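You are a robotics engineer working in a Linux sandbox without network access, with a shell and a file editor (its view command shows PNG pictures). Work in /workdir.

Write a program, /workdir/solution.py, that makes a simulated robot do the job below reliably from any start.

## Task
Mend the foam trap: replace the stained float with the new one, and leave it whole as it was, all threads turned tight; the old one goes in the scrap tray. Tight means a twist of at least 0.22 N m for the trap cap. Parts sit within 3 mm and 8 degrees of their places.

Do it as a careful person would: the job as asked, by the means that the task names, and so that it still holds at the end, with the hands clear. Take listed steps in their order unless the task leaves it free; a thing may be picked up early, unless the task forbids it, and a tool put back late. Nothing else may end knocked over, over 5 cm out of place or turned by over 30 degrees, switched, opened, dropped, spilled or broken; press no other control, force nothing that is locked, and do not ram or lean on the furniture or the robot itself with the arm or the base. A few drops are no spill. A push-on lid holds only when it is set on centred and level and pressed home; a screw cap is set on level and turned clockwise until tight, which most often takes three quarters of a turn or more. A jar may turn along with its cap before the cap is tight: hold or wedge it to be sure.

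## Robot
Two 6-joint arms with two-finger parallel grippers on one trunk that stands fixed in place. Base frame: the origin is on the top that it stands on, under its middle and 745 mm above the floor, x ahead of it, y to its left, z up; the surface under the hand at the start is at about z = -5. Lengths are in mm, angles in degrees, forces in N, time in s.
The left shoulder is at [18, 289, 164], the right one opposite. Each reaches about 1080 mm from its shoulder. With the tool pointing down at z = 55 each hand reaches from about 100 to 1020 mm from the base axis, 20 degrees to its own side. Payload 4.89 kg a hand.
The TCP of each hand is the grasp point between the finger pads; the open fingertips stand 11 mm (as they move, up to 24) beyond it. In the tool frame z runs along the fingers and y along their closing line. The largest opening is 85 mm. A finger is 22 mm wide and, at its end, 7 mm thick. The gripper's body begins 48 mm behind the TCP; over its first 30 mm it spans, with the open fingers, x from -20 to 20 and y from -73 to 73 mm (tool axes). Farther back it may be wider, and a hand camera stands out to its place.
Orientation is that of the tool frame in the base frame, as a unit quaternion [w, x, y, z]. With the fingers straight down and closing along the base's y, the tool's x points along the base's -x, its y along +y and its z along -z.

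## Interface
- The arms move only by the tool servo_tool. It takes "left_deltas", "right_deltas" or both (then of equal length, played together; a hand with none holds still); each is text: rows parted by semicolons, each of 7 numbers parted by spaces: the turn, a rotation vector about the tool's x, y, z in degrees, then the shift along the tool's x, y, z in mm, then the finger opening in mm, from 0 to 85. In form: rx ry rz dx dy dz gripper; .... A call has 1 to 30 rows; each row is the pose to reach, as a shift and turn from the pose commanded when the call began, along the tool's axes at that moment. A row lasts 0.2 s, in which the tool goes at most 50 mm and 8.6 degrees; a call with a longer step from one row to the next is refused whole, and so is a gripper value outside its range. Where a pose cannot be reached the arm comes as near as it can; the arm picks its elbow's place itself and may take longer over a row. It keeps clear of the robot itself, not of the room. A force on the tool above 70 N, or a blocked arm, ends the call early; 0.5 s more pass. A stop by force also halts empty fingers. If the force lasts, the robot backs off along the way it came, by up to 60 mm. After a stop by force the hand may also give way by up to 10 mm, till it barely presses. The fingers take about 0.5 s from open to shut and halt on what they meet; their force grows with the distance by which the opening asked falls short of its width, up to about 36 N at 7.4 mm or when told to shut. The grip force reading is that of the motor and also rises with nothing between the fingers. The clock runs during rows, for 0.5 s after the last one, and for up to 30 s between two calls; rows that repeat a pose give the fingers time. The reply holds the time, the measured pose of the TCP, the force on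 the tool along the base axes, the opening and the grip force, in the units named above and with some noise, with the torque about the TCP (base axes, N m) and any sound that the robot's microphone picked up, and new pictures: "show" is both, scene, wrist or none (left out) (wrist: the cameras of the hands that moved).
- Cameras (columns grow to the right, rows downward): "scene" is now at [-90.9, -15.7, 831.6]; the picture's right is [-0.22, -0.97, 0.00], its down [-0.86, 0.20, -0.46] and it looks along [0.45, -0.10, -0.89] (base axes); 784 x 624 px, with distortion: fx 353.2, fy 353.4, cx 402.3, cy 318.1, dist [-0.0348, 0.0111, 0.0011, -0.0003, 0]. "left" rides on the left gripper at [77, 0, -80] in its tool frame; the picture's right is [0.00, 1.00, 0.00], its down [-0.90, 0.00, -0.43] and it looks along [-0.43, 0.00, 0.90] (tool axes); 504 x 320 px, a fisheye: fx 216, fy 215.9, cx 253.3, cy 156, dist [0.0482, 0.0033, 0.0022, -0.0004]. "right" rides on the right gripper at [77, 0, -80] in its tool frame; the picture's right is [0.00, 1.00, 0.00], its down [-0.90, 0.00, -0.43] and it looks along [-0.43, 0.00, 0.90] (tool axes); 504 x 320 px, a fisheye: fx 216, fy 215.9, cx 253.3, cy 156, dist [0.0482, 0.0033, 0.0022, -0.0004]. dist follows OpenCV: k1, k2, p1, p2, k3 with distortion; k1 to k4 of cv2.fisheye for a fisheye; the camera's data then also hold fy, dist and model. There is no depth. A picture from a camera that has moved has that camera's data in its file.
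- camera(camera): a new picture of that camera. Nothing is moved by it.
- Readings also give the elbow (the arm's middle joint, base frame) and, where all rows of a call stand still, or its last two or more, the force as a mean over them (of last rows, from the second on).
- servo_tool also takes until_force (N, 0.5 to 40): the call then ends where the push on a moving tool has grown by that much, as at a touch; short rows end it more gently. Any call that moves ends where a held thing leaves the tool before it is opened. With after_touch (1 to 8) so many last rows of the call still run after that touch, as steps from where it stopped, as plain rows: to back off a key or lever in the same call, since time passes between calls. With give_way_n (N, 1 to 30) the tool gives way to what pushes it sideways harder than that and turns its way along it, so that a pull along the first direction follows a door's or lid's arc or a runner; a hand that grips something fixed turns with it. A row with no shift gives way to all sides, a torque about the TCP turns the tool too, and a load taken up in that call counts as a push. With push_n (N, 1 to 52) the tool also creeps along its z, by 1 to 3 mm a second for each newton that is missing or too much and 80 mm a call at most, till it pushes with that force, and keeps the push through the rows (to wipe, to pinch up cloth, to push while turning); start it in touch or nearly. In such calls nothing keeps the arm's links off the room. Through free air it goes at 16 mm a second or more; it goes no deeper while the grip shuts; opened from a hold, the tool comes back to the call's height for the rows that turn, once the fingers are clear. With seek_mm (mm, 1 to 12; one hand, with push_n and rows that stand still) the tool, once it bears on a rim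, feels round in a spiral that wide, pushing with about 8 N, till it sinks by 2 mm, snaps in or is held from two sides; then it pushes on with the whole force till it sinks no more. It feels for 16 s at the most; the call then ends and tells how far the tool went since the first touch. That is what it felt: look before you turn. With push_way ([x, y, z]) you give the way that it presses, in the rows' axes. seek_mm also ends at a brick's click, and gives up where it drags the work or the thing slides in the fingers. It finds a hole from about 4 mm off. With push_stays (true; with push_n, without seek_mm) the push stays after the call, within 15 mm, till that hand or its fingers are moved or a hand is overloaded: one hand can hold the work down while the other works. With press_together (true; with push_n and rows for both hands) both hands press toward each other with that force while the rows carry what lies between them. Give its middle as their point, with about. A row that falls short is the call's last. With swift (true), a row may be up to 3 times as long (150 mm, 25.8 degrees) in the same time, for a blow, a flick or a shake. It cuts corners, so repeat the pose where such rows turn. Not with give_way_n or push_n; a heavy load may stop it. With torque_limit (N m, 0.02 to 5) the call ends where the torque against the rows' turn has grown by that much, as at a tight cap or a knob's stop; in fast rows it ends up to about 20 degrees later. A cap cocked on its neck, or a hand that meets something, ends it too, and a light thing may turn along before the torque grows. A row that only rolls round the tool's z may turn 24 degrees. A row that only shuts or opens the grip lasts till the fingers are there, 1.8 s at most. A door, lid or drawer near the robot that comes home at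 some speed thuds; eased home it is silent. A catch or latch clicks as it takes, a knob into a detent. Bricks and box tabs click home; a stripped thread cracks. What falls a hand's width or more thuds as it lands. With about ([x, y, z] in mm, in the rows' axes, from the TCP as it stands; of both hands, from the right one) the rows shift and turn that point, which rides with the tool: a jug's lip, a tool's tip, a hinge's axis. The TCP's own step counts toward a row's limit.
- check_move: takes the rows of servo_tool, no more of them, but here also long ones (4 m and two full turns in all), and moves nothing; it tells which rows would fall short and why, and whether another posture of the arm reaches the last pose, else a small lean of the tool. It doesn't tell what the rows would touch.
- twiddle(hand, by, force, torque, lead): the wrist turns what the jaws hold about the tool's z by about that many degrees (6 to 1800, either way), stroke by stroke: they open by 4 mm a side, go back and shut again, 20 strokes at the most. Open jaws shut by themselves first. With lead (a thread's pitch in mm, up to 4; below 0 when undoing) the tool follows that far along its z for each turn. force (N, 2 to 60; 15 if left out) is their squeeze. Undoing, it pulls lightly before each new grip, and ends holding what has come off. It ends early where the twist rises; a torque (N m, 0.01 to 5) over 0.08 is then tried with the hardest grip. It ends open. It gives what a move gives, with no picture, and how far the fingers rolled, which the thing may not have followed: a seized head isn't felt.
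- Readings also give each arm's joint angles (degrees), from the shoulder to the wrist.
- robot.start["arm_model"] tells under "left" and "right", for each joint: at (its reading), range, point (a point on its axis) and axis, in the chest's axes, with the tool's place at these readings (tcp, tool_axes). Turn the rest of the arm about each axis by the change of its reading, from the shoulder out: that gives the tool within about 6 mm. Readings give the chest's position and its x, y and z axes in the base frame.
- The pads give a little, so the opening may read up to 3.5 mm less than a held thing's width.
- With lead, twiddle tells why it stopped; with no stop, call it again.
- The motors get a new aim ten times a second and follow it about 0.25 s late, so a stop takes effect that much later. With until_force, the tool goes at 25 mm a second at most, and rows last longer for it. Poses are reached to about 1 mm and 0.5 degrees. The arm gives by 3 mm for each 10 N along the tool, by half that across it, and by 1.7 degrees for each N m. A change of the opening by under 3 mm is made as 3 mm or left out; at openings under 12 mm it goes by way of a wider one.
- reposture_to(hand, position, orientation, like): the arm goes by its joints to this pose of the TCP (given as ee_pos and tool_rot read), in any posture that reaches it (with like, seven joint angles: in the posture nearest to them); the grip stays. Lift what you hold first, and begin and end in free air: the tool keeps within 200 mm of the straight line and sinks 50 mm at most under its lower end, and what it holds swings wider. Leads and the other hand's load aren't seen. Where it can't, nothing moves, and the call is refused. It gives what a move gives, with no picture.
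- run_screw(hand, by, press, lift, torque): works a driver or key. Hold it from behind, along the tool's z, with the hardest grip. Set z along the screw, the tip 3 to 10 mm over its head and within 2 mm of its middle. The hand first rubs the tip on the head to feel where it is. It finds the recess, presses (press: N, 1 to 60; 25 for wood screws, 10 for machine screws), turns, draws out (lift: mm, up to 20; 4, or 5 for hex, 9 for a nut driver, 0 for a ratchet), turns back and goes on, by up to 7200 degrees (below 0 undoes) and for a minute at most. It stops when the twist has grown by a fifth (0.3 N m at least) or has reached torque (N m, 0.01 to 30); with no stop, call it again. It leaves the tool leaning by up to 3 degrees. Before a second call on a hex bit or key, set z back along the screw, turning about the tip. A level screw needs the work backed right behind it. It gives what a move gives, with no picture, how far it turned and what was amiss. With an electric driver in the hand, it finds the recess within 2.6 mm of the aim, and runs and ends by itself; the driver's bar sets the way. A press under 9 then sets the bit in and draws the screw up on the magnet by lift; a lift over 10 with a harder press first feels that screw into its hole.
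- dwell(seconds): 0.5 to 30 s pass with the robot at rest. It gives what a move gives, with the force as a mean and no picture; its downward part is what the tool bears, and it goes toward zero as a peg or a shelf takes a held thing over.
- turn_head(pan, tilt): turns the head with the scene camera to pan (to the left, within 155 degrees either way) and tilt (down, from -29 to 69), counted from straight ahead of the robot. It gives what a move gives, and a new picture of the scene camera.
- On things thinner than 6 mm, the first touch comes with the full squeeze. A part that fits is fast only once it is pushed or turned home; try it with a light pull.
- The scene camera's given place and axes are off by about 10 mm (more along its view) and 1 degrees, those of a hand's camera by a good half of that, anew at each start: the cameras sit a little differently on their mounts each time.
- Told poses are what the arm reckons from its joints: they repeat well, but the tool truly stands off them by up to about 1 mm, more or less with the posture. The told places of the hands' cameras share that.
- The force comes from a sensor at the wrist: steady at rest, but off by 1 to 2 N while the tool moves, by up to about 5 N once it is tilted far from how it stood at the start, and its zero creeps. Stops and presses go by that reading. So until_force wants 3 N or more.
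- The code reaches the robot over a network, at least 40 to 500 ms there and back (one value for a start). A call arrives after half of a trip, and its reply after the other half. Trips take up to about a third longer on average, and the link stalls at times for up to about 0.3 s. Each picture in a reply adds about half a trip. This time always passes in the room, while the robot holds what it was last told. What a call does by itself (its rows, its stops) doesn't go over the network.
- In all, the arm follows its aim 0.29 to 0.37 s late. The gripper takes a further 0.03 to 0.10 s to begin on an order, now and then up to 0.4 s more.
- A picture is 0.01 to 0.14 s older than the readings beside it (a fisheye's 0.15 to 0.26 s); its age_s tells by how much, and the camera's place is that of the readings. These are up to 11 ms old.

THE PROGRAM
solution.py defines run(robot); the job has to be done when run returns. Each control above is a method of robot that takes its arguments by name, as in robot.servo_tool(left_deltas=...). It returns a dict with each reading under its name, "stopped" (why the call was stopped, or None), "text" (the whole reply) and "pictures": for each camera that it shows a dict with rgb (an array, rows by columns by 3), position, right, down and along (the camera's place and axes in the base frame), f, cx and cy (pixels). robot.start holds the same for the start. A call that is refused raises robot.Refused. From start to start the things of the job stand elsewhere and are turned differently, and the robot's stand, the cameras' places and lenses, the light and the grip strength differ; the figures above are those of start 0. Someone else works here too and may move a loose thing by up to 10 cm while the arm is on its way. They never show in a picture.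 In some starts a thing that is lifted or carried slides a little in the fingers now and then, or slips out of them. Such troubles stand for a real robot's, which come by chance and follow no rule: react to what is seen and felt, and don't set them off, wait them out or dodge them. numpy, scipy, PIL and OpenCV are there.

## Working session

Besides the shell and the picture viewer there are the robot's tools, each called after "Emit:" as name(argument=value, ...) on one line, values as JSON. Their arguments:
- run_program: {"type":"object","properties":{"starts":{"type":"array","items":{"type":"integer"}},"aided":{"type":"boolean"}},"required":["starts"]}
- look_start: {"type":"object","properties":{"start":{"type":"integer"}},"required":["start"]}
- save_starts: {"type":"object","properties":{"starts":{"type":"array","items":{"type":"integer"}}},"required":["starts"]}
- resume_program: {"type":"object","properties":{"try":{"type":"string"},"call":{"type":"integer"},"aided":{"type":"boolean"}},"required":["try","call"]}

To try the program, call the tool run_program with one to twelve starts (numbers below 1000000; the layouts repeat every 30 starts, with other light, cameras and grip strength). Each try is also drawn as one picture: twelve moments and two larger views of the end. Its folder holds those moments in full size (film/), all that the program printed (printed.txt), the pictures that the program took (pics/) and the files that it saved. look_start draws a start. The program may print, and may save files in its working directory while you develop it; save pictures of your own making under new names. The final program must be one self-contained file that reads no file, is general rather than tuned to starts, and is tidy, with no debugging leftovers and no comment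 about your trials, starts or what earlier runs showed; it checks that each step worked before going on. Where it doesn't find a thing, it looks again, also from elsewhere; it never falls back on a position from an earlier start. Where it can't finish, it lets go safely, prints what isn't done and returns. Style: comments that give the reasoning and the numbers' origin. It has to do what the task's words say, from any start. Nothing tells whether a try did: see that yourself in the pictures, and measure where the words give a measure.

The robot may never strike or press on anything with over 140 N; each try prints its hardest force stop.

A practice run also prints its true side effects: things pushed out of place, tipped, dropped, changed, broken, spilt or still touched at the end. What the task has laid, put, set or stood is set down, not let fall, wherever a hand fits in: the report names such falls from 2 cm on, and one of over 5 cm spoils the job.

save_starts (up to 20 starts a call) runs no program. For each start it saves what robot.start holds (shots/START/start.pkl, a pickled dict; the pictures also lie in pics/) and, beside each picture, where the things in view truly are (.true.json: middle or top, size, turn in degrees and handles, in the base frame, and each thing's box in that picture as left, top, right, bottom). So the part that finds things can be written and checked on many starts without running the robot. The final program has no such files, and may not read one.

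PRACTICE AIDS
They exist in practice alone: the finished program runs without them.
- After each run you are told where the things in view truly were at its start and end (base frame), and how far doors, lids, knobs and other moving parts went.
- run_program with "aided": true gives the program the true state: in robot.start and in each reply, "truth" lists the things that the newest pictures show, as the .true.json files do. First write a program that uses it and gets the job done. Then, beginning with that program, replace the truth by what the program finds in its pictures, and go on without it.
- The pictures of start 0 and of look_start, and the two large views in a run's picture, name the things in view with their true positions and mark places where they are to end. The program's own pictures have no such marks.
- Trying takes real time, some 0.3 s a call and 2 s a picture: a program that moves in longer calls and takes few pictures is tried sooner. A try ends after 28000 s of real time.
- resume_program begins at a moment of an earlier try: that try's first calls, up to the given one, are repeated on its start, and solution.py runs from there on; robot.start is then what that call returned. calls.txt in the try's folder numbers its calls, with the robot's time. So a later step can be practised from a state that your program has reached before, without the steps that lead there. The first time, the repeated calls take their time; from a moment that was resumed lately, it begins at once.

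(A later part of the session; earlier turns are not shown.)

```bash
cd /workdir && cat dev/p2.py
```

```text
# ------------------------------------------------------------------------- arms

Pose = namedtuple("Pose", "tcp azimuth tilt")   # see facing()


class Arm:
    """Moves one hand in the base frame, and keeps its latest readings."""

    def __init__(self, robot, side):
        self.robot, self.side = robot, side
        self.foot = np.array(robot.start["arm_model"][side]["point"][0])
        self.read(robot.start)
        self.opening = min(self.width, 85.0)
        self.adopt_pose()

    def read(self, reply):
        self.position = np.array(reply[self.side + "_ee_pos"])
        self.axes = Rotation.from_quat(np.roll(reply[self.side + "_tool_rot"], -1)).as_matrix()
        self.force = np.array(reply[self.side + "_ft_force"])
        self.width = reply[self.side + "_gripper_width"]
        self.joints = reply[self.side + "_joint angles"]
        return reply["stopped"]

    def adopt_pose(self):
        """Take the measured, nearly upright pose for the commanded one."""
        self.aim_axes = self.axes
        # The azimuth is counted on without wrapping, in step with the last joint.
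        swing = -self.joints[0] if self.side == "left" else self.joints[0]
        about = 180 + swing + self.joints[6]
        azimuth = about + (azimuth_of(self.axes[:, 0]) - about + 180) % 360 - 180
        self.aim = Pose(self.position, azimuth, 0.0)

    def deltas(self, poses):
        rows = [np.r_[turn_vector(self.aim_axes.T @ facing(*pose[1:])),
                      (pose.tcp - self.aim.tcp) @ self.aim_axes, self.opening] for pose in poses]
        return {self.side + "_deltas": ";".join(" ".join(f"{value:.3f}" for value in row) for row in rows)}

    def between(self, poses, step, turn_step):
        """Straight ways through these poses, cut into steps."""
        start, steps = np.hstack(self.aim), []
        for pose in poses:
            change = np.hstack(pose) - start
            count = int(max(np.linalg.norm(change[:3]) / step, np.linalg.norm(change[3:]) / turn_step)) + 1
            steps += [Pose(at[:3], *at[3:]) for at in np.linspace(start, start + change, count + 1)[1:]]
            start = start + change
        return steps

    def reaches(self, *poses):
        return "fall short" not in self.robot.check_move(**self.deltas(self.between(poses, 150, 45)))["text"]

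    def move(self, *poses, step=40.0, **stops):
        """Go through the poses and come to rest. Gives the reason if the robot stopped short."""
        rows = self.between(poses, step, 7.5) + [poses[-1]]
        for first in range(0, len(rows), 22):     # 22 rows turn by less than half a turn
            batch, start = rows[first:first + 22], self.aim
            stopped = self.read(self.robot.servo_tool(**self.deltas(batch), **stops))
            self.aim = batch[-1]
            if stopped or np.linalg.norm(self.position - self.aim.tcp) > 8:
                self.aim = start
                self.stop_on(self.between(batch, 0.1, 0.5))
                return stopped or "the arm fell short"
            self.aim_axes = facing(*self.aim[1:])
        return None

    def stop_on(self, way):
        """After a stop the commanded pose is the point of the way that the tool got to."""
        turned = Rotation.from_matrix([self.axes.T @ facing(*pose[1:]) for pose in way]).magnitude()
        gaps = np.linalg.norm([pose.tcp - self.position for pose in way], axis=1)
        nearest = np.argmin(np.hypot(gaps, np.degrees(turned)))
        self.aim, self.aim_axes = way[nearest], facing(*way[nearest][1:])
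        if gaps[nearest] > 2.5:
            self.aim, self.aim_axes = self.aim._replace(tcp=self.position), self.axes

    def shift(self, offset, **how):
        return self.move(self.aim._replace(tcp=self.aim.tcp + offset), **how)

    def feel(self, z, force):
        """Go straight up or down to height z, until something resists with `force`."""
        far = abs(z - self.aim.tcp[2]) > 25
        return self.shift((z - self.aim.tcp[2]) * UP, step=5.0 if far else 2.0, until_force=force)

    def settle(self, pose):
        """Come to a pose in free air. Each move lands up to half a millimetre off, so half of the miss is made up."""
        for _ in range(4):
            self.move(pose, step=10.0)
            miss, skew = self.position - pose.tcp, turn_vector(self.axes @ self.aim_axes.T)
            if np.linalg.norm(miss[:2]) < 0.45 and np.linalg.norm(skew) < 0.4:
                return
            self.aim = self.aim._replace(tcp=(self.aim.tcp + self.position) / 2)
            self.aim_axes = turn(skew / 2) @ self.aim_axes

    def fingers(self, opening):
        self.opening = opening
        self.read(self.robot.servo_tool(**{self.side + "_deltas": ";".join([f"0 0 0 0 0 0 {opening:.1f}"] * 3)}))

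    def twiddle(self, **how):
        stopped = self.read(self.robot.twiddle(hand=self.side, **how))
        self.adopt_pose()
        return stopped or ""

    def wrist(self, pose):
        """For the left arm: the middles of its two housings before the hand's, and its last joint's angle.

        They lie 242 behind the TCP, 100 across, and 127 to the side (from arm_model).
        """
        axes = facing(*pose[1:])
        knuckle = pose.tcp - 242 * axes[:, 2]
        offset = np.degrees(np.arcsin(min(1.0, 134 / apart(knuckle, self.foot))))
        sideways = heading(azimuth_of(knuckle - self.foot) + offset + 90)
        back = np.cross(sideways, axes[:, 2])
        back /= np.linalg.norm(back)
        return knuckle + 100 * back, knuckle + 100 * back + 127 * sideways, azimuth_of(back @ axes)

    def balls(self, pose, opening):
        """Balls (x, y, z, radius) that cover the fingers, the gripper, its camera and the wrist."""
        half, tip = opening / 2, fingertip(opening)
        balls = [(0, 0, -105, 40), (0, 0, -145, 44), (0, 0, -190, 50), (0, 0, -242, 64),
                 (77, 0, -88, 25), (50, 0, -110, 25)]
        for side in (-1, 1):
            balls += [(x, side * (half + 4), z, 6.5) for x in (-6, 6) for z in (tip - 5, tip - 16, -8)]
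            balls += [(0, side * (half + 14), -24, 16), (0, side * (half + 16), -42, 20), (0, side * 42, -66, 26)]
        balls = np.array(balls, float)
        balls[:, :3] = pose.tcp + balls[:, :3] @ facing(*pose[1:]).T
        return np.vstack([balls] + [[*middle, 66] for middle in self.wrist(pose)[:2]])

    def finger_hulls(self):
        """The corners of the pads and of their links, as the hand's camera sees them."""
        half, tip = self.width / 2, fingertip(self.width)
        pad = [(x, y, z) for x in (-12, 12) for y in (half - 0.7, half + 9) for z in (tip + 1.5, -22)]
        link = [(x, y, z) for x in (-20, 20)
                for y, z in ((half, -22), (half + 28, -18), (half + 45, -55), (half / 3, -60))]
        return [self.position + (np.array(corners) * [1, side, 1]) @ self.axes.T
                for corners in (pad, link) for side in (-1, 1)]


# ---------------------------------------------------------------------- the job

AZIMUTHS = np.arange(-60.0, 346.0, 15.0)    # all that the last joint allows anywhere on the bench
GRIP_DEPTH = 10.0   # a part's grip point lies this far beyond the TCP, in the pads' outer half
# The camera mast as upright cylinders (x, y, radius, height): foot, bracket, post.
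MAST = [(0, 0, 62, 60), (52, 0, 36, 112), (10, 0, 40, 112), (-45, 0, 50, 112), (-12, 0, 36, 900), (60, -420, 150, 20), (60, -420, 90, 260)]


class Job:
    def __init__(self, robot):
        self.robot = robot
        self.arm = Arm(robot, "left")
        self.cap, self.tube = make_cap(), make_tube()
        self.old, self.new = make_float("stained float"), make_float("new float")
        self.parts = (self.cap, self.tube, self.old, self.new)
        self.mount_error = np.zeros(6)
        self.table = -5.0       # as told, until it is measured
        self.trap = self.tray = self.leaflet = self.overview = None
        self.held = None        # the part in the fingers ...
        self.hold = None        # ... and its place in the tool's frame
        self.hold_seen = None   # ... and what the camera made of that place

    def steps(self):
        return [("finding the trap, the tray and the new float", self.survey),
                ("unscrewing the cap", self.unscrew_cap),
                ("laying the cap aside", lambda: self.bring(self.cap, self.lay_aside)),
                ("taking the tube off", lambda: self.bring(self.tube, self.lay_aside)),
                ("putting the stained float in the tray", lambda: self.bring(self.old, self.lay_in_tray)),
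                ("putting the new float on the rod", lambda: self.bring(self.new, self.thread_float)),
                ("putting the tube back", lambda: self.bring(self.tube, self.seat_tube)),
                ("putting the cap back", lambda: self.bring(self.cap, self.set_cap)),
                ("turning the cap tight", self.tighten_cap)]

    # ------------------------------------------------------------------ looking

    def look(self):
        picture = self.robot.camera(camera="left")["pictures"]["left"]
        view = View(picture, self.mount_error, self.leaflet)
        for hull in self.arm.finger_hulls():
            view.hide(hull)
        return view

    def note_loose_things(self, view):
        """Someone may move things, so each picture brings up to date what it shows. Gives the parts seen."""
        if self.held:
            view.hide(self.held.hull(self.carried(self.hold)))
        self.tray = find_tray(view, self.table) or self.tray
        seen = []
        for part in self.parts:
            if part is not self.held and not part.mounted:
                place = find_standing(view, part, self.table)
                if place and self.in_tray(place.foot):
                    place = find_standing(view, part, self.table + TRAY_FLOOR)
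                if place:
                    part.place = place
                    seen.append(part)
        return seen

    def in_tray(self, point):
        return bool(self.tray) and np.abs((point - self.tray.foot) @ self.tray.axes)[:2].max() < TRAY[1] / 2

    def look_round(self):
        """Pictures from well above the leaflet's top, which together show the bench from several sides."""
        for x, y, azimuth in ((260, 60, 120), (300, -120, 180), (220, -140, 60), (330, 190, 180), (240, 170, 60)):
            self.go(Pose(np.array([x, y, self.table + 300]), azimuth, 10.0))
            yield self.look()

    def survey(self):
        self.park_right_arm()
        self.overview = View(self.robot.turn_head(pan=0, tilt=62)["pictures"]["scene"])
        self.leaflet = self.overview.leaflet = find_leaflet(self.overview, self.table)
        self.measure_trap(self.find_trap())

        # The scene camera is off by a centimetre or two; the button shows which way.
        button = find_button(self.overview, self.table + BUTTON_TOP)
        if button is not None:
            error = (self.trap - self.overview.place(button, self.table + BUTTON_TOP)) * [1, 1, 0]
            self.overview.eye = self.overview.eye + error
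            self.leaflet = find_leaflet(self.overview, self.table)

        if not (self.tray and self.new.place):
            for view in self.look_round():
                self.note_loose_things(view)
                if self.tray and self.new.place:
                    break
            else:
                raise Trouble("the new float is nowhere in sight" if self.tray else "the tray is nowhere in sight")

    def park_right_arm(self):
        """Swing it round to the back, stretched, so that its shoulder and elbow are far from the tray."""
        right = Arm(self.robot, "right")
        high = right.aim._replace(tcp=np.array([*right.position[:2], 430.0]))
        first = min(right.joints[0], 0.0)
        arc = [Pose(right.foot + turn(swing * UP) @ [520.0, 138.0, 430.0], 180 + swing, 0.0)
               for swing in np.linspace(first, -135, 5)]
        stopped = right.move(high, *arc, step=48.0)
        if stopped:
            raise Trouble("the right arm can't get out of the way: " + stopped)

    def find_trap(self):
        """Roughly where the cap's button is."""
        z = self.table + BUTTON_TOP
        for view in chain([self.overview], self.look_round()):
            px = find_button(view, z)
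            if px is not None:
                return view.place(px, z)
        raise Trouble("the trap is nowhere in sight")

    def measure_trap(self, button):
        """Look at the button from all round; that tells both its place and how the camera sits."""
        # Azimuth, tilt, and the TCP from the button: toward the camera, sideways, up. Far and
        # sideways views tell the camera's turn, opposite ones its shift, tilted ones the height.
        stations = ((120, 0, 0, 0, 135), (120, 0, 0, 90, 80), (120, 0, 0, -90, 80), (120, 0, -75, 0, 60),
                    (210, 0, 0, 0, 35), (150, 30, 0, 0, 40), (120, 0, 0, 0, 35), (90, -15, 0, 0, 40),
                    (60, 30, 0, 0, 40), (30, 0, 0, 0, 35))
        views, sightings = [], []
        self.place_trap(button)
        for azimuth, tilt, ahead, sideways, above in stations:
            pose = Pose(button + facing(azimuth, 0) @ [ahead, sideways, -above], azimuth, tilt)
            if self.clearance(pose, self.arm.opening) > 8 and self.arm.reaches(*self.way_to(pose)):
                self.go(pose)
                views.append(self.look())
                px = find_button(views[-1], button[2])
                if px is not None:
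                    sightings.append((views[-1], px))
        if len(sightings) < 6:
            raise Trouble("the cap's button was seen too seldom to calibrate the camera")
        self.mount_error, button, scatter = calibrate(sightings, button)
        if scatter > 1.0:
            raise Trouble("the pictures of the cap's button don't agree")
        self.place_trap(button)
        for view in views:
            view.remount(self.mount_error)
            self.note_loose_things(view)

    def place_trap(self, button):
        self.trap = button - BUTTON_TOP * UP
        self.table = self.trap[2]
        for part in (self.cap, self.tube, self.old):
            part.place, part.mounted = upright(self.trap + part.seat * UP), True

    # ----------------------------------------------------------------- planning

    def obstacles(self, but=()):
        """All that stands on the bench save the leaflet, as upright cylinders (x, y, radius, top z)."""
        found = [(x, y, radius, self.table + height) for x, y, radius, height in MAST]
        if self.trap is not None and "trap" not in but:
            # Its hose tails, its body, its rod.
            found += [(*self.trap[:2], r, self.table + h) for r, h in ((56, 32), (42, TUBE_SEAT), (4, ROD_TOP))]
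        if self.tray and "tray" not in but:
            corners = self.tray.foot + np.array([(x, y, 0) for x in (-27, 27) for y in (-27, 27)]) @ self.tray.axes.T
            found += [(x, y, 34, self.table + TRAY[2]) for x, y, _ in corners]
        for part in self.parts:
< truncated lines 291-372 >
...15, self.table).reshape(-1, 3)
        # Pointing straight down, the hand gets no nearer than 280 mm to its arm's foot.
        reach = apart(spots, self.arm.foot)
        room = self.gaps(np.c_[spots + 10 * UP, np.zeros(len(spots))])
        merit = np.minimum(room, 130) - 0.1 * apart(spots, self.trap) + 0.2 * np.minimum(reach, 390)
        merit[(reach < 290) | (reach > 800) | (room < 45) | (spots[:, 0] < 100)] = -np.inf
        for i in np.argsort(-merit)[:np.isfinite(merit).sum()]:
            if self.overview.share("mat", spots[i] + rings((15, 0), (30, 0), (45, 0))) > 0.9:
                yield spots[i]

    # ------------------------------------------------------ taking and carrying

    def bring(self, part, put):
        """Take a part, unless it is held already, and put it; start over if it gets out of the fingers."""
        for _ in range(6):
            try:
                if self.held is not part:
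                    self.pick(part)
                self.lift()
                return put()
            except Retake as reason:
                print(f"The {part.name} has to be taken again: {reason}")
        raise Trouble(f"the {part.name} keeps getting out of the fingers")

    def pick(self, part):
        """Grip a part. A loose one is measured from above, and again between the open fingers."""
        opening = 2 * part.radius + 20
        for _ in range(8):
            grip = self.choose(self.grips(part), opening, ("trap",) if part.mounted else (part,))
            if grip is None:
                raise Trouble(f"the hand can't get at the {part.name}")
            planned = part.place.foot

            def aimed(above=0.0):
                return grip._replace(tcp=grip.tcp + part.place.foot - planned + above * UP)

            self.arm.opening = opening
            clear = self.table + (max(ROD_TOP, part.seat + part.height) if part.mounted else self.tube.height)
            hover = clear + 35 - grip.tcp[2]
            self.go(aimed(hover))
            if not part.mounted:
                if part not in self.note_loose_things(self.look()):
                    self.search(part)
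                    continue
                if apart(part.place.foot, planned) > 6 or self.clearance(aimed(), opening, (part,)) < 0:
                    continue
            self.arm.settle(aimed(hover))
            if self.arm.feel(aimed().tcp[2], 6):
                continue
            if not part.mounted:
                if part not in self.note_loose_things(self.look()) or apart(aimed().tcp, self.arm.position) > 5:
                    continue
                if apart(aimed().tcp, self.arm.position) > 0.8:
                    self.arm.settle(aimed())
            if self.close_on(part):
                return
        raise Trouble(f"the {part.name} could not be gripped")

    def close_on(self, part):
        """Shut the fingers, and note how the part sits in them. False if they don't meet it."""
        self.arm.fingers(0.0)
        if not self.spans(part):
            self.arm.fingers(2 * part.radius + 20)
            return False
        foot = (part.place.foot - self.arm.position) @ self.arm.axes
        self.held, self.hold = part, Place(foot * [1, 0, 1], self.arm.axes.T @ part.place.axes)
        self.hold_seen = self.see_hold(self.look(), self.hold) or self.hold
        return True

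    def spans(self, part):
        """The pads give, so the opening may read up to 3.5 mm less than the part's width."""
        return -4.0 < self.arm.width - 2 * part.radius < 2.5

    def search(self, part):
        for view in self.look_round():
            if part in self.note_loose_things(view):
                return
        raise Trouble(f"the {part.name} is nowhere in sight")

    def carried(self, hold):
        """A place in the tool's frame, in the base frame."""
        return Place(self.arm.position + self.arm.axes @ hold.foot, self.arm.axes @ hold.axes)

    def foot_height(self):
        return self.carried(self.hold).foot[2] - self.table

    def lower_to(self, height, force):
        """Feel down (or up) until the held part's foot is this high above the table."""
        stopped = self.arm.feel(self.arm.position[2] + height - self.foot_height(), force)
        self.check_grip()
        return stopped

    def lift(self):
        """Draw the held part straight up off the rod, or off the table."""
        part = self.held
        if part.mounted:
            # The tube may sit tight on its seal; 40 N is the most that a push fit takes.
            if self.lower_to(ROD_TOP + 12, 40) and self.lower_to(ROD_TOP + 12, 40):
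                raise Trouble(f"the {part.name} is stuck")
            part.mounted = False
        else:
            self.arm.shift(30 * UP, step=10.0)
            self.check_grip()
        self.check_hold()

    def check_grip(self):
        part = self.held
        if part and self.arm.width < 2 * part.radius - 8:
            part.place, self.held = upright([*self.carried(self.hold).foot[:2], self.table]), None
            if part.mounted:
                part.place = upright(self.trap + part.seat * UP)
            raise Retake("it has slipped out")

    def see_hold(self, view, guess):
        """The held part's place in the tool's frame as the picture shows it, or None."""
        part, start = self.held, self.carried(guess)
        x, y, z = self.arm.axes.T
        # Between flat pads it can slide two ways, and swing about the line between them.
        freedoms = np.array([[*x, 0, 0, 0], [*y, 0, 0, 0], [*z, 0, 0, 0], [0, 0, 0, *y]])
        best, found = 0.4, None
        downs = (0, 5, 10, 16, -5)
        if "float" in part.name:
            freedoms, downs = SLIDE_ON_TABLE, (0,)
        for down, ahead in product(downs, (0, 5, -5)):
            place, support = fit(view, part, start._replace(foot=start.foot + ahead * x - down * UP), freedoms)
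            if support > best:
                best, found = support, place
            if best > 0.8:
                break
        return found and Place((found.foot - self.arm.position) @ self.arm.axes, self.arm.axes.T @ found.axes)

    def check_hold(self):
        """Look whether the held part has slid, and reckon with it if so. True if it has."""
        view = self.look()
        seen = self.see_hold(view, self.hold_seen)
        slid = False
        if seen:
            # The change from the first picture is free of the fit's own bias.
            part, swing = self.held, seen.axes @ self.hold_seen.axes.T
            slide = part.point(part.grip_height, seen) - part.point(part.grip_height, self.hold_seen)
            slid = np.linalg.norm(slide) > 1.2 or np.linalg.norm(turn_vector(swing)) > 1.5
            if slid:
                self.hold = Place(seen.foot + swing @ (self.hold.foot - self.hold_seen.foot), swing @ self.hold.axes)
                self.hold_seen = seen
        self.note_loose_things(view)
        return slid

    def release(self, foot):
        """Let go of the held part, which now stands there."""
        part, self.held = self.held, None
        part.place = upright(foot)
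        self.arm.fingers(2 * part.radius + 16)

    # ------------------------------------------------------------------ putting

    def hover_over(self, foot, above, but=()):
        """Bring the held part upright over a place where it is to stand. False if the hand can't work there."""
        pose = self.choose([self.standing(foot, azimuth) for azimuth in AZIMUTHS], 2 * self.held.radius + 16, but)
        if pose:
            self.go(self.standing(foot + above * UP, pose.azimuth))
        return pose is not None

    def set_down(self, floor):
        """Lower the held part until it is felt to stand on a floor this high, and let go."""
        name = self.held.name
        touched = self.lower_to(floor + 8, 5) or self.lower_to(floor - 12, 4)
        if not touched or self.foot_height() > floor + 15:
            raise Trouble(f"the {name} didn't come to stand where it should")
        self.release([*self.carried(self.hold).foot[:2], self.table + floor])

    def lay_aside(self):
        for _ in range(4):
            spot = next((spot for spot in islice(self.free_spots(), 12) if self.hover_over(spot, 50)), None)
            if spot is None:
                break
            self.check_hold()
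            if self.clearance(self.standing(spot, self.arm.aim.azimuth), 2 * self.held.radius + 16) > 2:
                self.arm.settle(self.standing(spot + 25 * UP, self.arm.aim.azimuth))
                return self.set_down(0.0)
        raise Trouble(f"there is no free place for the {self.held.name}")

    def see_tray(self):
        """Look at the tray from short of it, where the fingers don't cover it; failing that, from all round."""
        poses = [Pose(self.tray.foot - 70 * heading(azimuth) + 190 * UP, azimuth, self.arm.aim.tilt)
                 for azimuth in AZIMUTHS]
        pose = self.choose(poses, self.arm.width)
        if pose:
            self.go(pose)
        for view in chain([self.look()], self.look_round()):
            before = self.tray
            self.note_loose_things(view)
            if self.tray is not before:
                return
        raise Trouble("the tray is nowhere in sight")

    def lay_in_tray(self):
        for _ in range(4):
            self.see_tray()
            floor = self.tray.foot + TRAY_FLOOR * UP
            # The float has 30 mm of play each way, the open fingers 15.
            spots = [floor] + [floor + 14 * heading(azimuth) for azimuth in (45, 135, 225, 315)]
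            if not any(self.hover_over(spot, 45, ("tray",)) for spot in spots):
                raise Trouble("the hand can't get at the tray")
            self.check_hold()
            view = self.look()
            view.hide(self.held.hull(self.carried(self.hold)))
            if view.share("red", self.carried(self.hold).foot * [1, 1, 0] + rings((36, floor[2]))) > 0.8:
                self.set_down(TRAY_FLOOR)
                self.arm.shift(130 * UP)
                if self.old in self.note_loose_things(self.look()) and not self.in_tray(self.old.place.foot):
                    raise Retake("it stands beside the tray")
                return
        raise Trouble("the tray doesn't stay in its place")

    def fit_on(self, entries, deepest):
        """Lower the held part down the trap's axis to the height `deepest`.

        `entries` are the heights at which its foot may meet a rim. There it goes gently; where it is
        pushed aside by a chamfer it follows, and where it just stands on the rim it tries round about.
        """
        part = self.held
        if not self.hover_over(self.trap + part.seat * UP, ROD_TOP + 12 - part.seat, ("trap",)):
            raise Trouble("the hand can't get at the trap")
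        self.check_hold()
        part.mounted = True
        guesses = (r * heading(azimuth) for r in (1.5, 3.0) for azimuth in range(0, 360, 60))
        offset, height = np.zeros(3), ROD_TOP + 5
        for _ in range(12):
            self.arm.settle(self.standing(self.trap + offset + height * UP, self.arm.aim.azimuth))
            free = self.arm.force
            stages = [h for entry in entries for h in (entry + 5, entry - 6) if deepest < h < height - 2] + [deepest]
            if not any(self.lower_to(stage, 5) for stage in stages):
                return
            push, height = (self.arm.force - free) * [1, 1, 0], self.foot_height() + 5
            self.lower_to(height, 30)
            if self.check_hold():
                height = self.foot_height()
            elif np.linalg.norm(push) > 2 and np.linalg.norm(offset) < 3:
                offset = offset + 0.8 * push / np.linalg.norm(push)
            else:
                offset = next(guesses)
        raise Trouble(f"the {part.name} doesn't go on")

    def press_home(self, force, slack):
        """Press the held part onto its seat; let go if it has come to within `slack` of that height."""
        part = self.held
        self.lower_to(part.seat - 4 - 0.3 * force, force)    # the arm gives 0.3 mm for each newton
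        self.check_hold()
        if self.foot_height() > part.seat + slack:
            raise Trouble(f"the {part.name} stays {self.foot_height() - part.seat:.0f} mm above its seat")
        self.release(self.trap + max(self.foot_height(), part.seat) * UP)

    def thread_float(self):
        self.fit_on([ROD_TOP], FLOAT_SEAT + 6)
        self.press_home(4, 3.0)

    def seat_tube(self):
        # It goes over the boss that the float rests on, and over a seal round that.
        self.fit_on([FLOAT_SEAT], FLOAT_SEAT - 3)
        self.press_home(12, 2.0)

    def set_cap(self):
        # It comes to rest on the start of the thread, three turns above its seat.
        self.fit_on([ROD_TOP], CAP_SEAT + 3 * PITCH + 3)
        self.press_home(5, 3 * PITCH + 2.5)

    # ------------------------------------------------------------------ threads

    def unscrew_cap(self):
        self.pick(self.cap)
        for _ in range(5):      # a call turns it by two turns or so
            stopped = self.arm.twiddle(by=-1800, force=30, lead=-PITCH)
            if "come off" in stopped and self.spans(self.cap):
                self.arm.opening = 0.0
                self.check_hold()
                return
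        self.held = None
        raise Trouble("the cap doesn't come off")

    def tighten_cap(self):
        self.cap.tilts = (0,)
        self.pick(self.cap)
        self.held = None
        for _ in range(4):
            stopped = self.arm.twiddle(by=1800, lead=PITCH, torque=TIGHT)
            if "torque asked" in stopped:
                break
        else:
            raise Trouble("the cap doesn't get tight")
        self.arm.fingers(85.0)
        self.arm.shift(30 * UP)
        place, support = fit(self.look(), self.cap, upright(self.trap + CAP_SEAT * UP), np.eye(6)[2:3], (8, 4, 2))
        proud = place.foot[2] - self.table - CAP_SEAT
        if support < 0.5 or proud > 2:
            raise Trouble("the cap is tight, but not down on the tube")

    # ---------------------------------------------------------------------- end

    def withdraw(self):
        """Set down whatever is still held, and take the hand up and clear."""
        if self.held:
            self.lower_to(-12, 5)
            self.release(self.carried(self.hold).foot)
        self.arm.shift(max(0.0, self.table + 300 - self.arm.aim.tcp[2]) * UP)


def run(robot):
    job = Job(robot)
    steps = job.steps()
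    for number, (_, step) in enumerate(steps):
        try:
            step()
        except (Trouble, Retake, robot.Refused) as reason:
            print(f"Stopped: {reason}. Not done: " + "; ".join(name for name, _ in steps[number:]) + ".")
            break
    else:
        print("The trap is whole and tight with the new float in it; the stained one is in the tray.")
    try:
        job.withdraw()
    except (Retake, robot.Refused) as reason:
        print(f"The hand could not be taken clear: {reason}")
```

```bash
cd /workdir && cat dev/tail.py dev/build.sh dev/lg.sh dev/off.py dev/off2.py dev/exp1.py; cat /tmp/c.py
```

```text
# ======== practice-only logging and watchdog ========
import time as _time, pickle as _pickle
np.set_printoptions(suppress=True, precision=1, linewidth=200)
_run = run
_print = print; _LINES = []
def print(*a): _LINES.append(" ".join(str(x) for x in a))
_N = {"cap": "trap cap", "tube": "sight tube"}
class _Spy:
    def __init__(s, r): s._r = r; s.start = r.start; s.Refused = r.Refused; s.n = 0; s.truth = {}; s.t0 = _time.time(); s.clock = 0; s.npic = 0
    def __getattr__(s, name):
        def f(**k):
            s.n += 1
            if s.n > 1500 or s.clock > 1800: raise SystemError("watchdog")
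            r = getattr(s._r, name)(**k)
            s.clock = r.get("clock", s.clock)
            if name == "camera": s.truth = {t["name"]: t for t in r.get("truth") or [] if "centre" in t}; s.npic += 1
            odd = {a: b for a, b in r.items() if not a.startswith(("left", "right", "chest", "head", "every", "stopped")) and a not in ("text", "truth", "pictures", "clock", "stopped", "taken")}
            if name != "check_move" and (r["stopped"] or odd):
                print(f"   [{s.n} {s.clock:.0f}s] {name}", (r["stopped"] or "").replace("the force on the tool changed by as much as was asked", "TOUCH").split("; the commanded")[0], r.get("left_ee_pos"), r.get("left_ft_force"), "w", r.get("left_gripper_width"), odd or "")
            return r
        return f
_LOOKS = []
def _wrap(name, after):
    old = getattr(Job, name)
    def new(self, *a, **k):
        out = old(self, *a, **k); after(self, out, *a); return out
    setattr(Job, name, new)
def _true(j, part):
    return j.robot.truth.get(_N.get(part.name, part.name))
def _tag(j): return f"[{j.robot.n} {j.robot.clock:.0f}s pic{j.robot.npic - 1}]"
def _hold(j, out, *a):
    if not j.held: return print(_tag(j), "no hold")
    p = j.held; t = _true(j, p); c = j.carried(j.hold)
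    print(_tag(j), "hold", p.name, out if isinstance(out, (bool, np.bool_)) else "", "az/tilt", np.array(j.arm.aim[1:]), "mid_t", p.middle(j.hold), "lean %.1f" % np.degrees(np.arccos(min(1, c.axes[2, 2]))), "h %.1f" % j.foot_height(), "w", j.arm.width,
          *(("ERR", p.middle(c) - t["centre"], "TRUE_T", (t["centre"] - j.arm.position) @ j.arm.axes, "truetilt", t["tilt"]) if t else ()))
def _seen(j, out, view, guess):
    p = j.held
    print("      seen", out and (p.point(p.grip_height, out) - p.point(p.grip_height, guess), round(float(turn_vector(out.axes @ guess.axes.T)[1]), 1)))
def _look(j, view, *a):
    _LOOKS.append(dict(pic={k: v for k, v in view.picture.items()}, mount=j.mount_error, leaflet=j.leaflet and tuple(j.leaflet), table=j.table, trap=j.trap, pos=j.arm.position, axes=j.arm.axes, width=j.arm.width,
                       held=j.held and j.held.name, hold=j.hold and tuple(j.hold), truth=j.robot.truth, call=j.robot.n, mounted=[p.name for p in j.parts if p.mounted], tray=j.tray and tuple(j.tray)))
_wrap("look", _look); _wrap("check_hold", _hold); _wrap("close_on", _hold); _wrap("see_hold", _seen)
_wrap("survey", lambda j, o: print(_tag(j), "survey trap", j.trap, "mount", j.mount_error, "tray", j.tray.foot, "new", j.new.place.foot, "leaflet", j.leaflet and j.leaflet.foot))
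_wrap("release", lambda j, o, foot, *a: print(_tag(j), "release", np.array(foot) - [0, 0, j.table]))
_wrap("search", lambda j, o, p: print(_tag(j), "searched", p.name, p.place.foot, p.place.axes[:, 2]))
def run(robot):
    try: _run(_Spy(robot))
    finally: _pickle.dump(_LOOKS, open("looks.pkl", "wb")); _print(*[l for l in _LINES if l[:1] not in " ["], sep="\n"); open("log.txt", "w").write("\n".join(_LINES) + "\n")
#!/bin/bash
cd /workdir; cat dev/p1.py dev/p2.py > dev/full.py; cp dev/full.py solution.py
[ "$1" = final ] || cat dev/tail.py >> solution.py
python3 -c "import solution"
#!/bin/bash
# lg.sh run start...
r=$1; shift
for s in "$@"; do echo "=== $r $s"; sed -e 's/servo_tool stopped in row //; s/ (left hand)//; s/az\/tilt //; s/truetilt/tt/; s/array//g; s/  */ /g' /workdir/runs/${r}_start$s/log.txt | awk '/^ seen/{s=$0;next}{print $0 s; s=""}' | cut -c1-230; done
import sys,json,glob,pickle,time; sys.path.insert(0,'/workdir/dev')
from PIL import Image
from full import *
import full
np.set_printoptions(suppress=True,linewidth=200,precision=2)
def load(f):
    d=json.load(open(f[:-4]+'.json')); d={k:(np.array(v) if isinstance(v,list) else v) for k,v in d.items()}; d['rgb']=np.array(Image.open(f).convert('RGB')); return d
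def truth(s):
    T={}
    for c in ['scene','left','right']:
        for t in json.load(open(f'/workdir/shots/{s}/pics/000_{c}.true.json'))['things']: t.setdefault('centre',t.get('top')); t['centre']=np.array(t['centre']); T[t['name']]=t
    return T
exec(open('/workdir/dev/off.py').read())
class FakeArm(Arm):
    def __init__(s,L): s.position,s.axes,s.width=L['pos'],L['axes'],L['width']
def looks(run): return pickle.load(open(f'/workdir/runs/{run}/looks.pkl','rb'))
def view_of(L,mount=None):
    v=View(L['pic'],L['mount'] if mount is None else mount,L['leaflet'] and Place(*L['leaflet']))
    for h in FakeArm(L).finger_hulls(): v.hide(h)
    return v
NAMES={"cap":"trap cap","tube":"sight tube"}
def mk(n): return make_cap() if n=='cap' else make_tube() if n=='tube' else make_float(n)
def sheet(ims,cols,out='/tmp/z.png'):
    h=max(i.shape[0] for i in ims); w=max(i.shape[1] for i in ims)
    W=np.zeros((h*((len(ims)+cols-1)//cols),w*cols,3),np.uint8)
    for k,i in enumerate(ims): W[h*(k//cols):h*(k//cols)+i.shape[0],w*(k%cols):w*(k%cols)+i.shape[1]]=i
    Image.fromarray(W).save(out)
def crop(v,c,half=50,z=4,pts=(),label='',mask=False):
    im=np.array(v.picture['rgb'],np.uint8)
    if mask: im=(im*(0.5+0.5*v.open[...,None])).astype(np.uint8)
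    M=np.array([[z,0,z*(half-c[0])],[0,z,z*(half-c[1])]],float)
    im=cv2.warpAffine(im,M,(int(2*half*z),int(2*half*z)),flags=cv2.INTER_CUBIC)
    for p,col in pts:
        for q in np.reshape(p,(-1,2)): cv2.circle(im,tuple(int(a) for a in np.round(z*(q-c+half))),1,col,-1)
    cv2.putText(im,label,(3,12),0,0.45,(255,255,0),1)
    return im

def run(robot):
    np.set_printoptions(suppress=True, precision=2, linewidth=200)
    class R:
        start=robot.start
        def __getattr__(s,n):
            def f(**k):
                R.last=getattr(robot,n)(**k); return R.last
            return f
    arm=Arm(R(),'left'); arm.opening=0.0
    trap=np.array([175,90.7,-0.7]); az=135.0
    def st(tag,s=None): print(tag,(s or '')[-90:-60] if s and 'asked' in s else s,'p',arm.position-trap,'az %.0f'%arm.aim.azimuth,'F',arm.force,'T',R.last['left_ft_torque'],'w',arm.width,R.last.get('heard',''),'t',R.last['clock'])
    def tr(n):
        T={t['name']:t for t in robot.camera(camera='left')['truth']}; t=T[n]; print('   true',n,t['centre']-trap,t['tilt'],t['yaw'],t['foot_top_z']); return t
    for off in (1.0,2.0,3.0,4.0,6.0,-2.0,-3.0,-4.0):
        arm.settle(Pose(trap+off*heading(az)+(76+56)*UP,az,0.0)); st(f'off {off} free')
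        s=arm.feel(trap[2]+76+36,5); st(f'off {off}',s); print('     ',R.last['stopped'])
        arm.read(robot.dwell(seconds=0.5)); print('      dwell F',arm.force)
        arm.feel(trap[2]+76+56,30)
    tr('sight tube')
    arm.settle(Pose(trap+(76+56)*UP,az,0.0)); st('seat',arm.feel(trap[2]+76+32,12)); print(R.last['text']); arm.fingers(70); tr('sight tube')
    cap=np.array([285.3,-44.5,-0.7])
    arm.move(Pose(trap+200*UP,az,0.),Pose(cap+200*UP,az,0.)); t=tr('trap cap'); cap[:2]=t['centre'][:2]
    arm.move(Pose(cap+26*UP,az,0.)); arm.fingers(0)
    az=260.0
    arm.move(Pose(cap+190*UP,135.,0.),Pose(trap+190*UP,az,0.)); tr('trap cap')
    for off in (1.0,1.5,2.0,3.0,-1.5,-2.0,-3.0,0.0):
        arm.settle(Pose(trap+off*heading(az)+(26+144)*UP,az,0.0))
        s=arm.feel(trap[2]+26+124,5); st(f'cap off {off}',s)
        if off: arm.feel(trap[2]+26+144,30)
    tr('trap cap')
    def roll(by,lead,rate,**k):
        left=by
        for _ in range(20):
            n=int(min(abs(left)/rate+0.999,29,170//rate)); d=np.sign(left)*min(abs(left),n*rate)
            rows=[f"0 0 {d*i/n:.2f} 0 0 {lead*d*i/n/360:.3f} {arm.opening}" for i in list(range(1,n+1))+[n]]
            s=arm.read(R().servo_tool(left_deltas=';'.join(rows),**k)); arm.adopt_pose(); left-=d
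            if s or abs(left)<0.1: return s
    for k in range(3):
        st('stroke',roll(300,1.5,12,torque_limit=0.15)); tr('trap cap'); arm.fingers(66); st('back',roll(-300,0,23)); arm.fingers(0); st('shut')
    st('stroke',roll(120,1.5,12,torque_limit=0.15)); tr('trap cap')
    st('slow',roll(150,1.5,1.5,torque_limit=0.3)); print(R.last['text']); tr('trap cap')
    st('dwell',arm.read(R().dwell(seconds=1)))
    arm.fingers(66); st('open'); tr('trap cap')
    roll(arm.aim.azimuth+40,0,23); arm.fingers(0)
    for k in range(3):
        st('unstroke',roll(-300,1.5,12)); tr('trap cap'); arm.fingers(66); st('back',roll(300,0,23)); arm.fingers(0); st('shut')
    st('unstroke',roll(-120,1.5,12))
    for k in range(6):
        tr('trap cap'); z=arm.aim.tcp[2]
        s=arm.feel(z+12,8); st('pull',s)
        if not s: break
        arm.feel(z,20); st('more',roll(-30,1.5,12))
    tr('trap cap')
exec(open('/workdir/dev/off2.py').read())
import os
for run in sorted(os.listdir('/workdir/runs')):
    if not os.path.exists(f'/workdir/runs/{run}/looks.pkl') or run<sys.argv[1]: continue
    prev=None
    for i,L in enumerate(looks(run)):
        t=L['held'] and L['truth'].get(NAMES.get(L['held'],L['held']))
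        if not t: prev=None if not L['held'] else prev; continue
        T=(t['centre']-L['pos'])@L['axes']
        if prev is not None and prev[0]==L['held'] and (np.linalg.norm(T-prev[1])>1.9 or t['tilt']>3): print(run,i,L['held'],'call',prev[2],L['call'],prev[1],'->',T,'world',L['axes']@(T-prev[1]),'tilt',t['tilt'],'w',L['width'])
        prev=(L['held'],T,L['call'])
```

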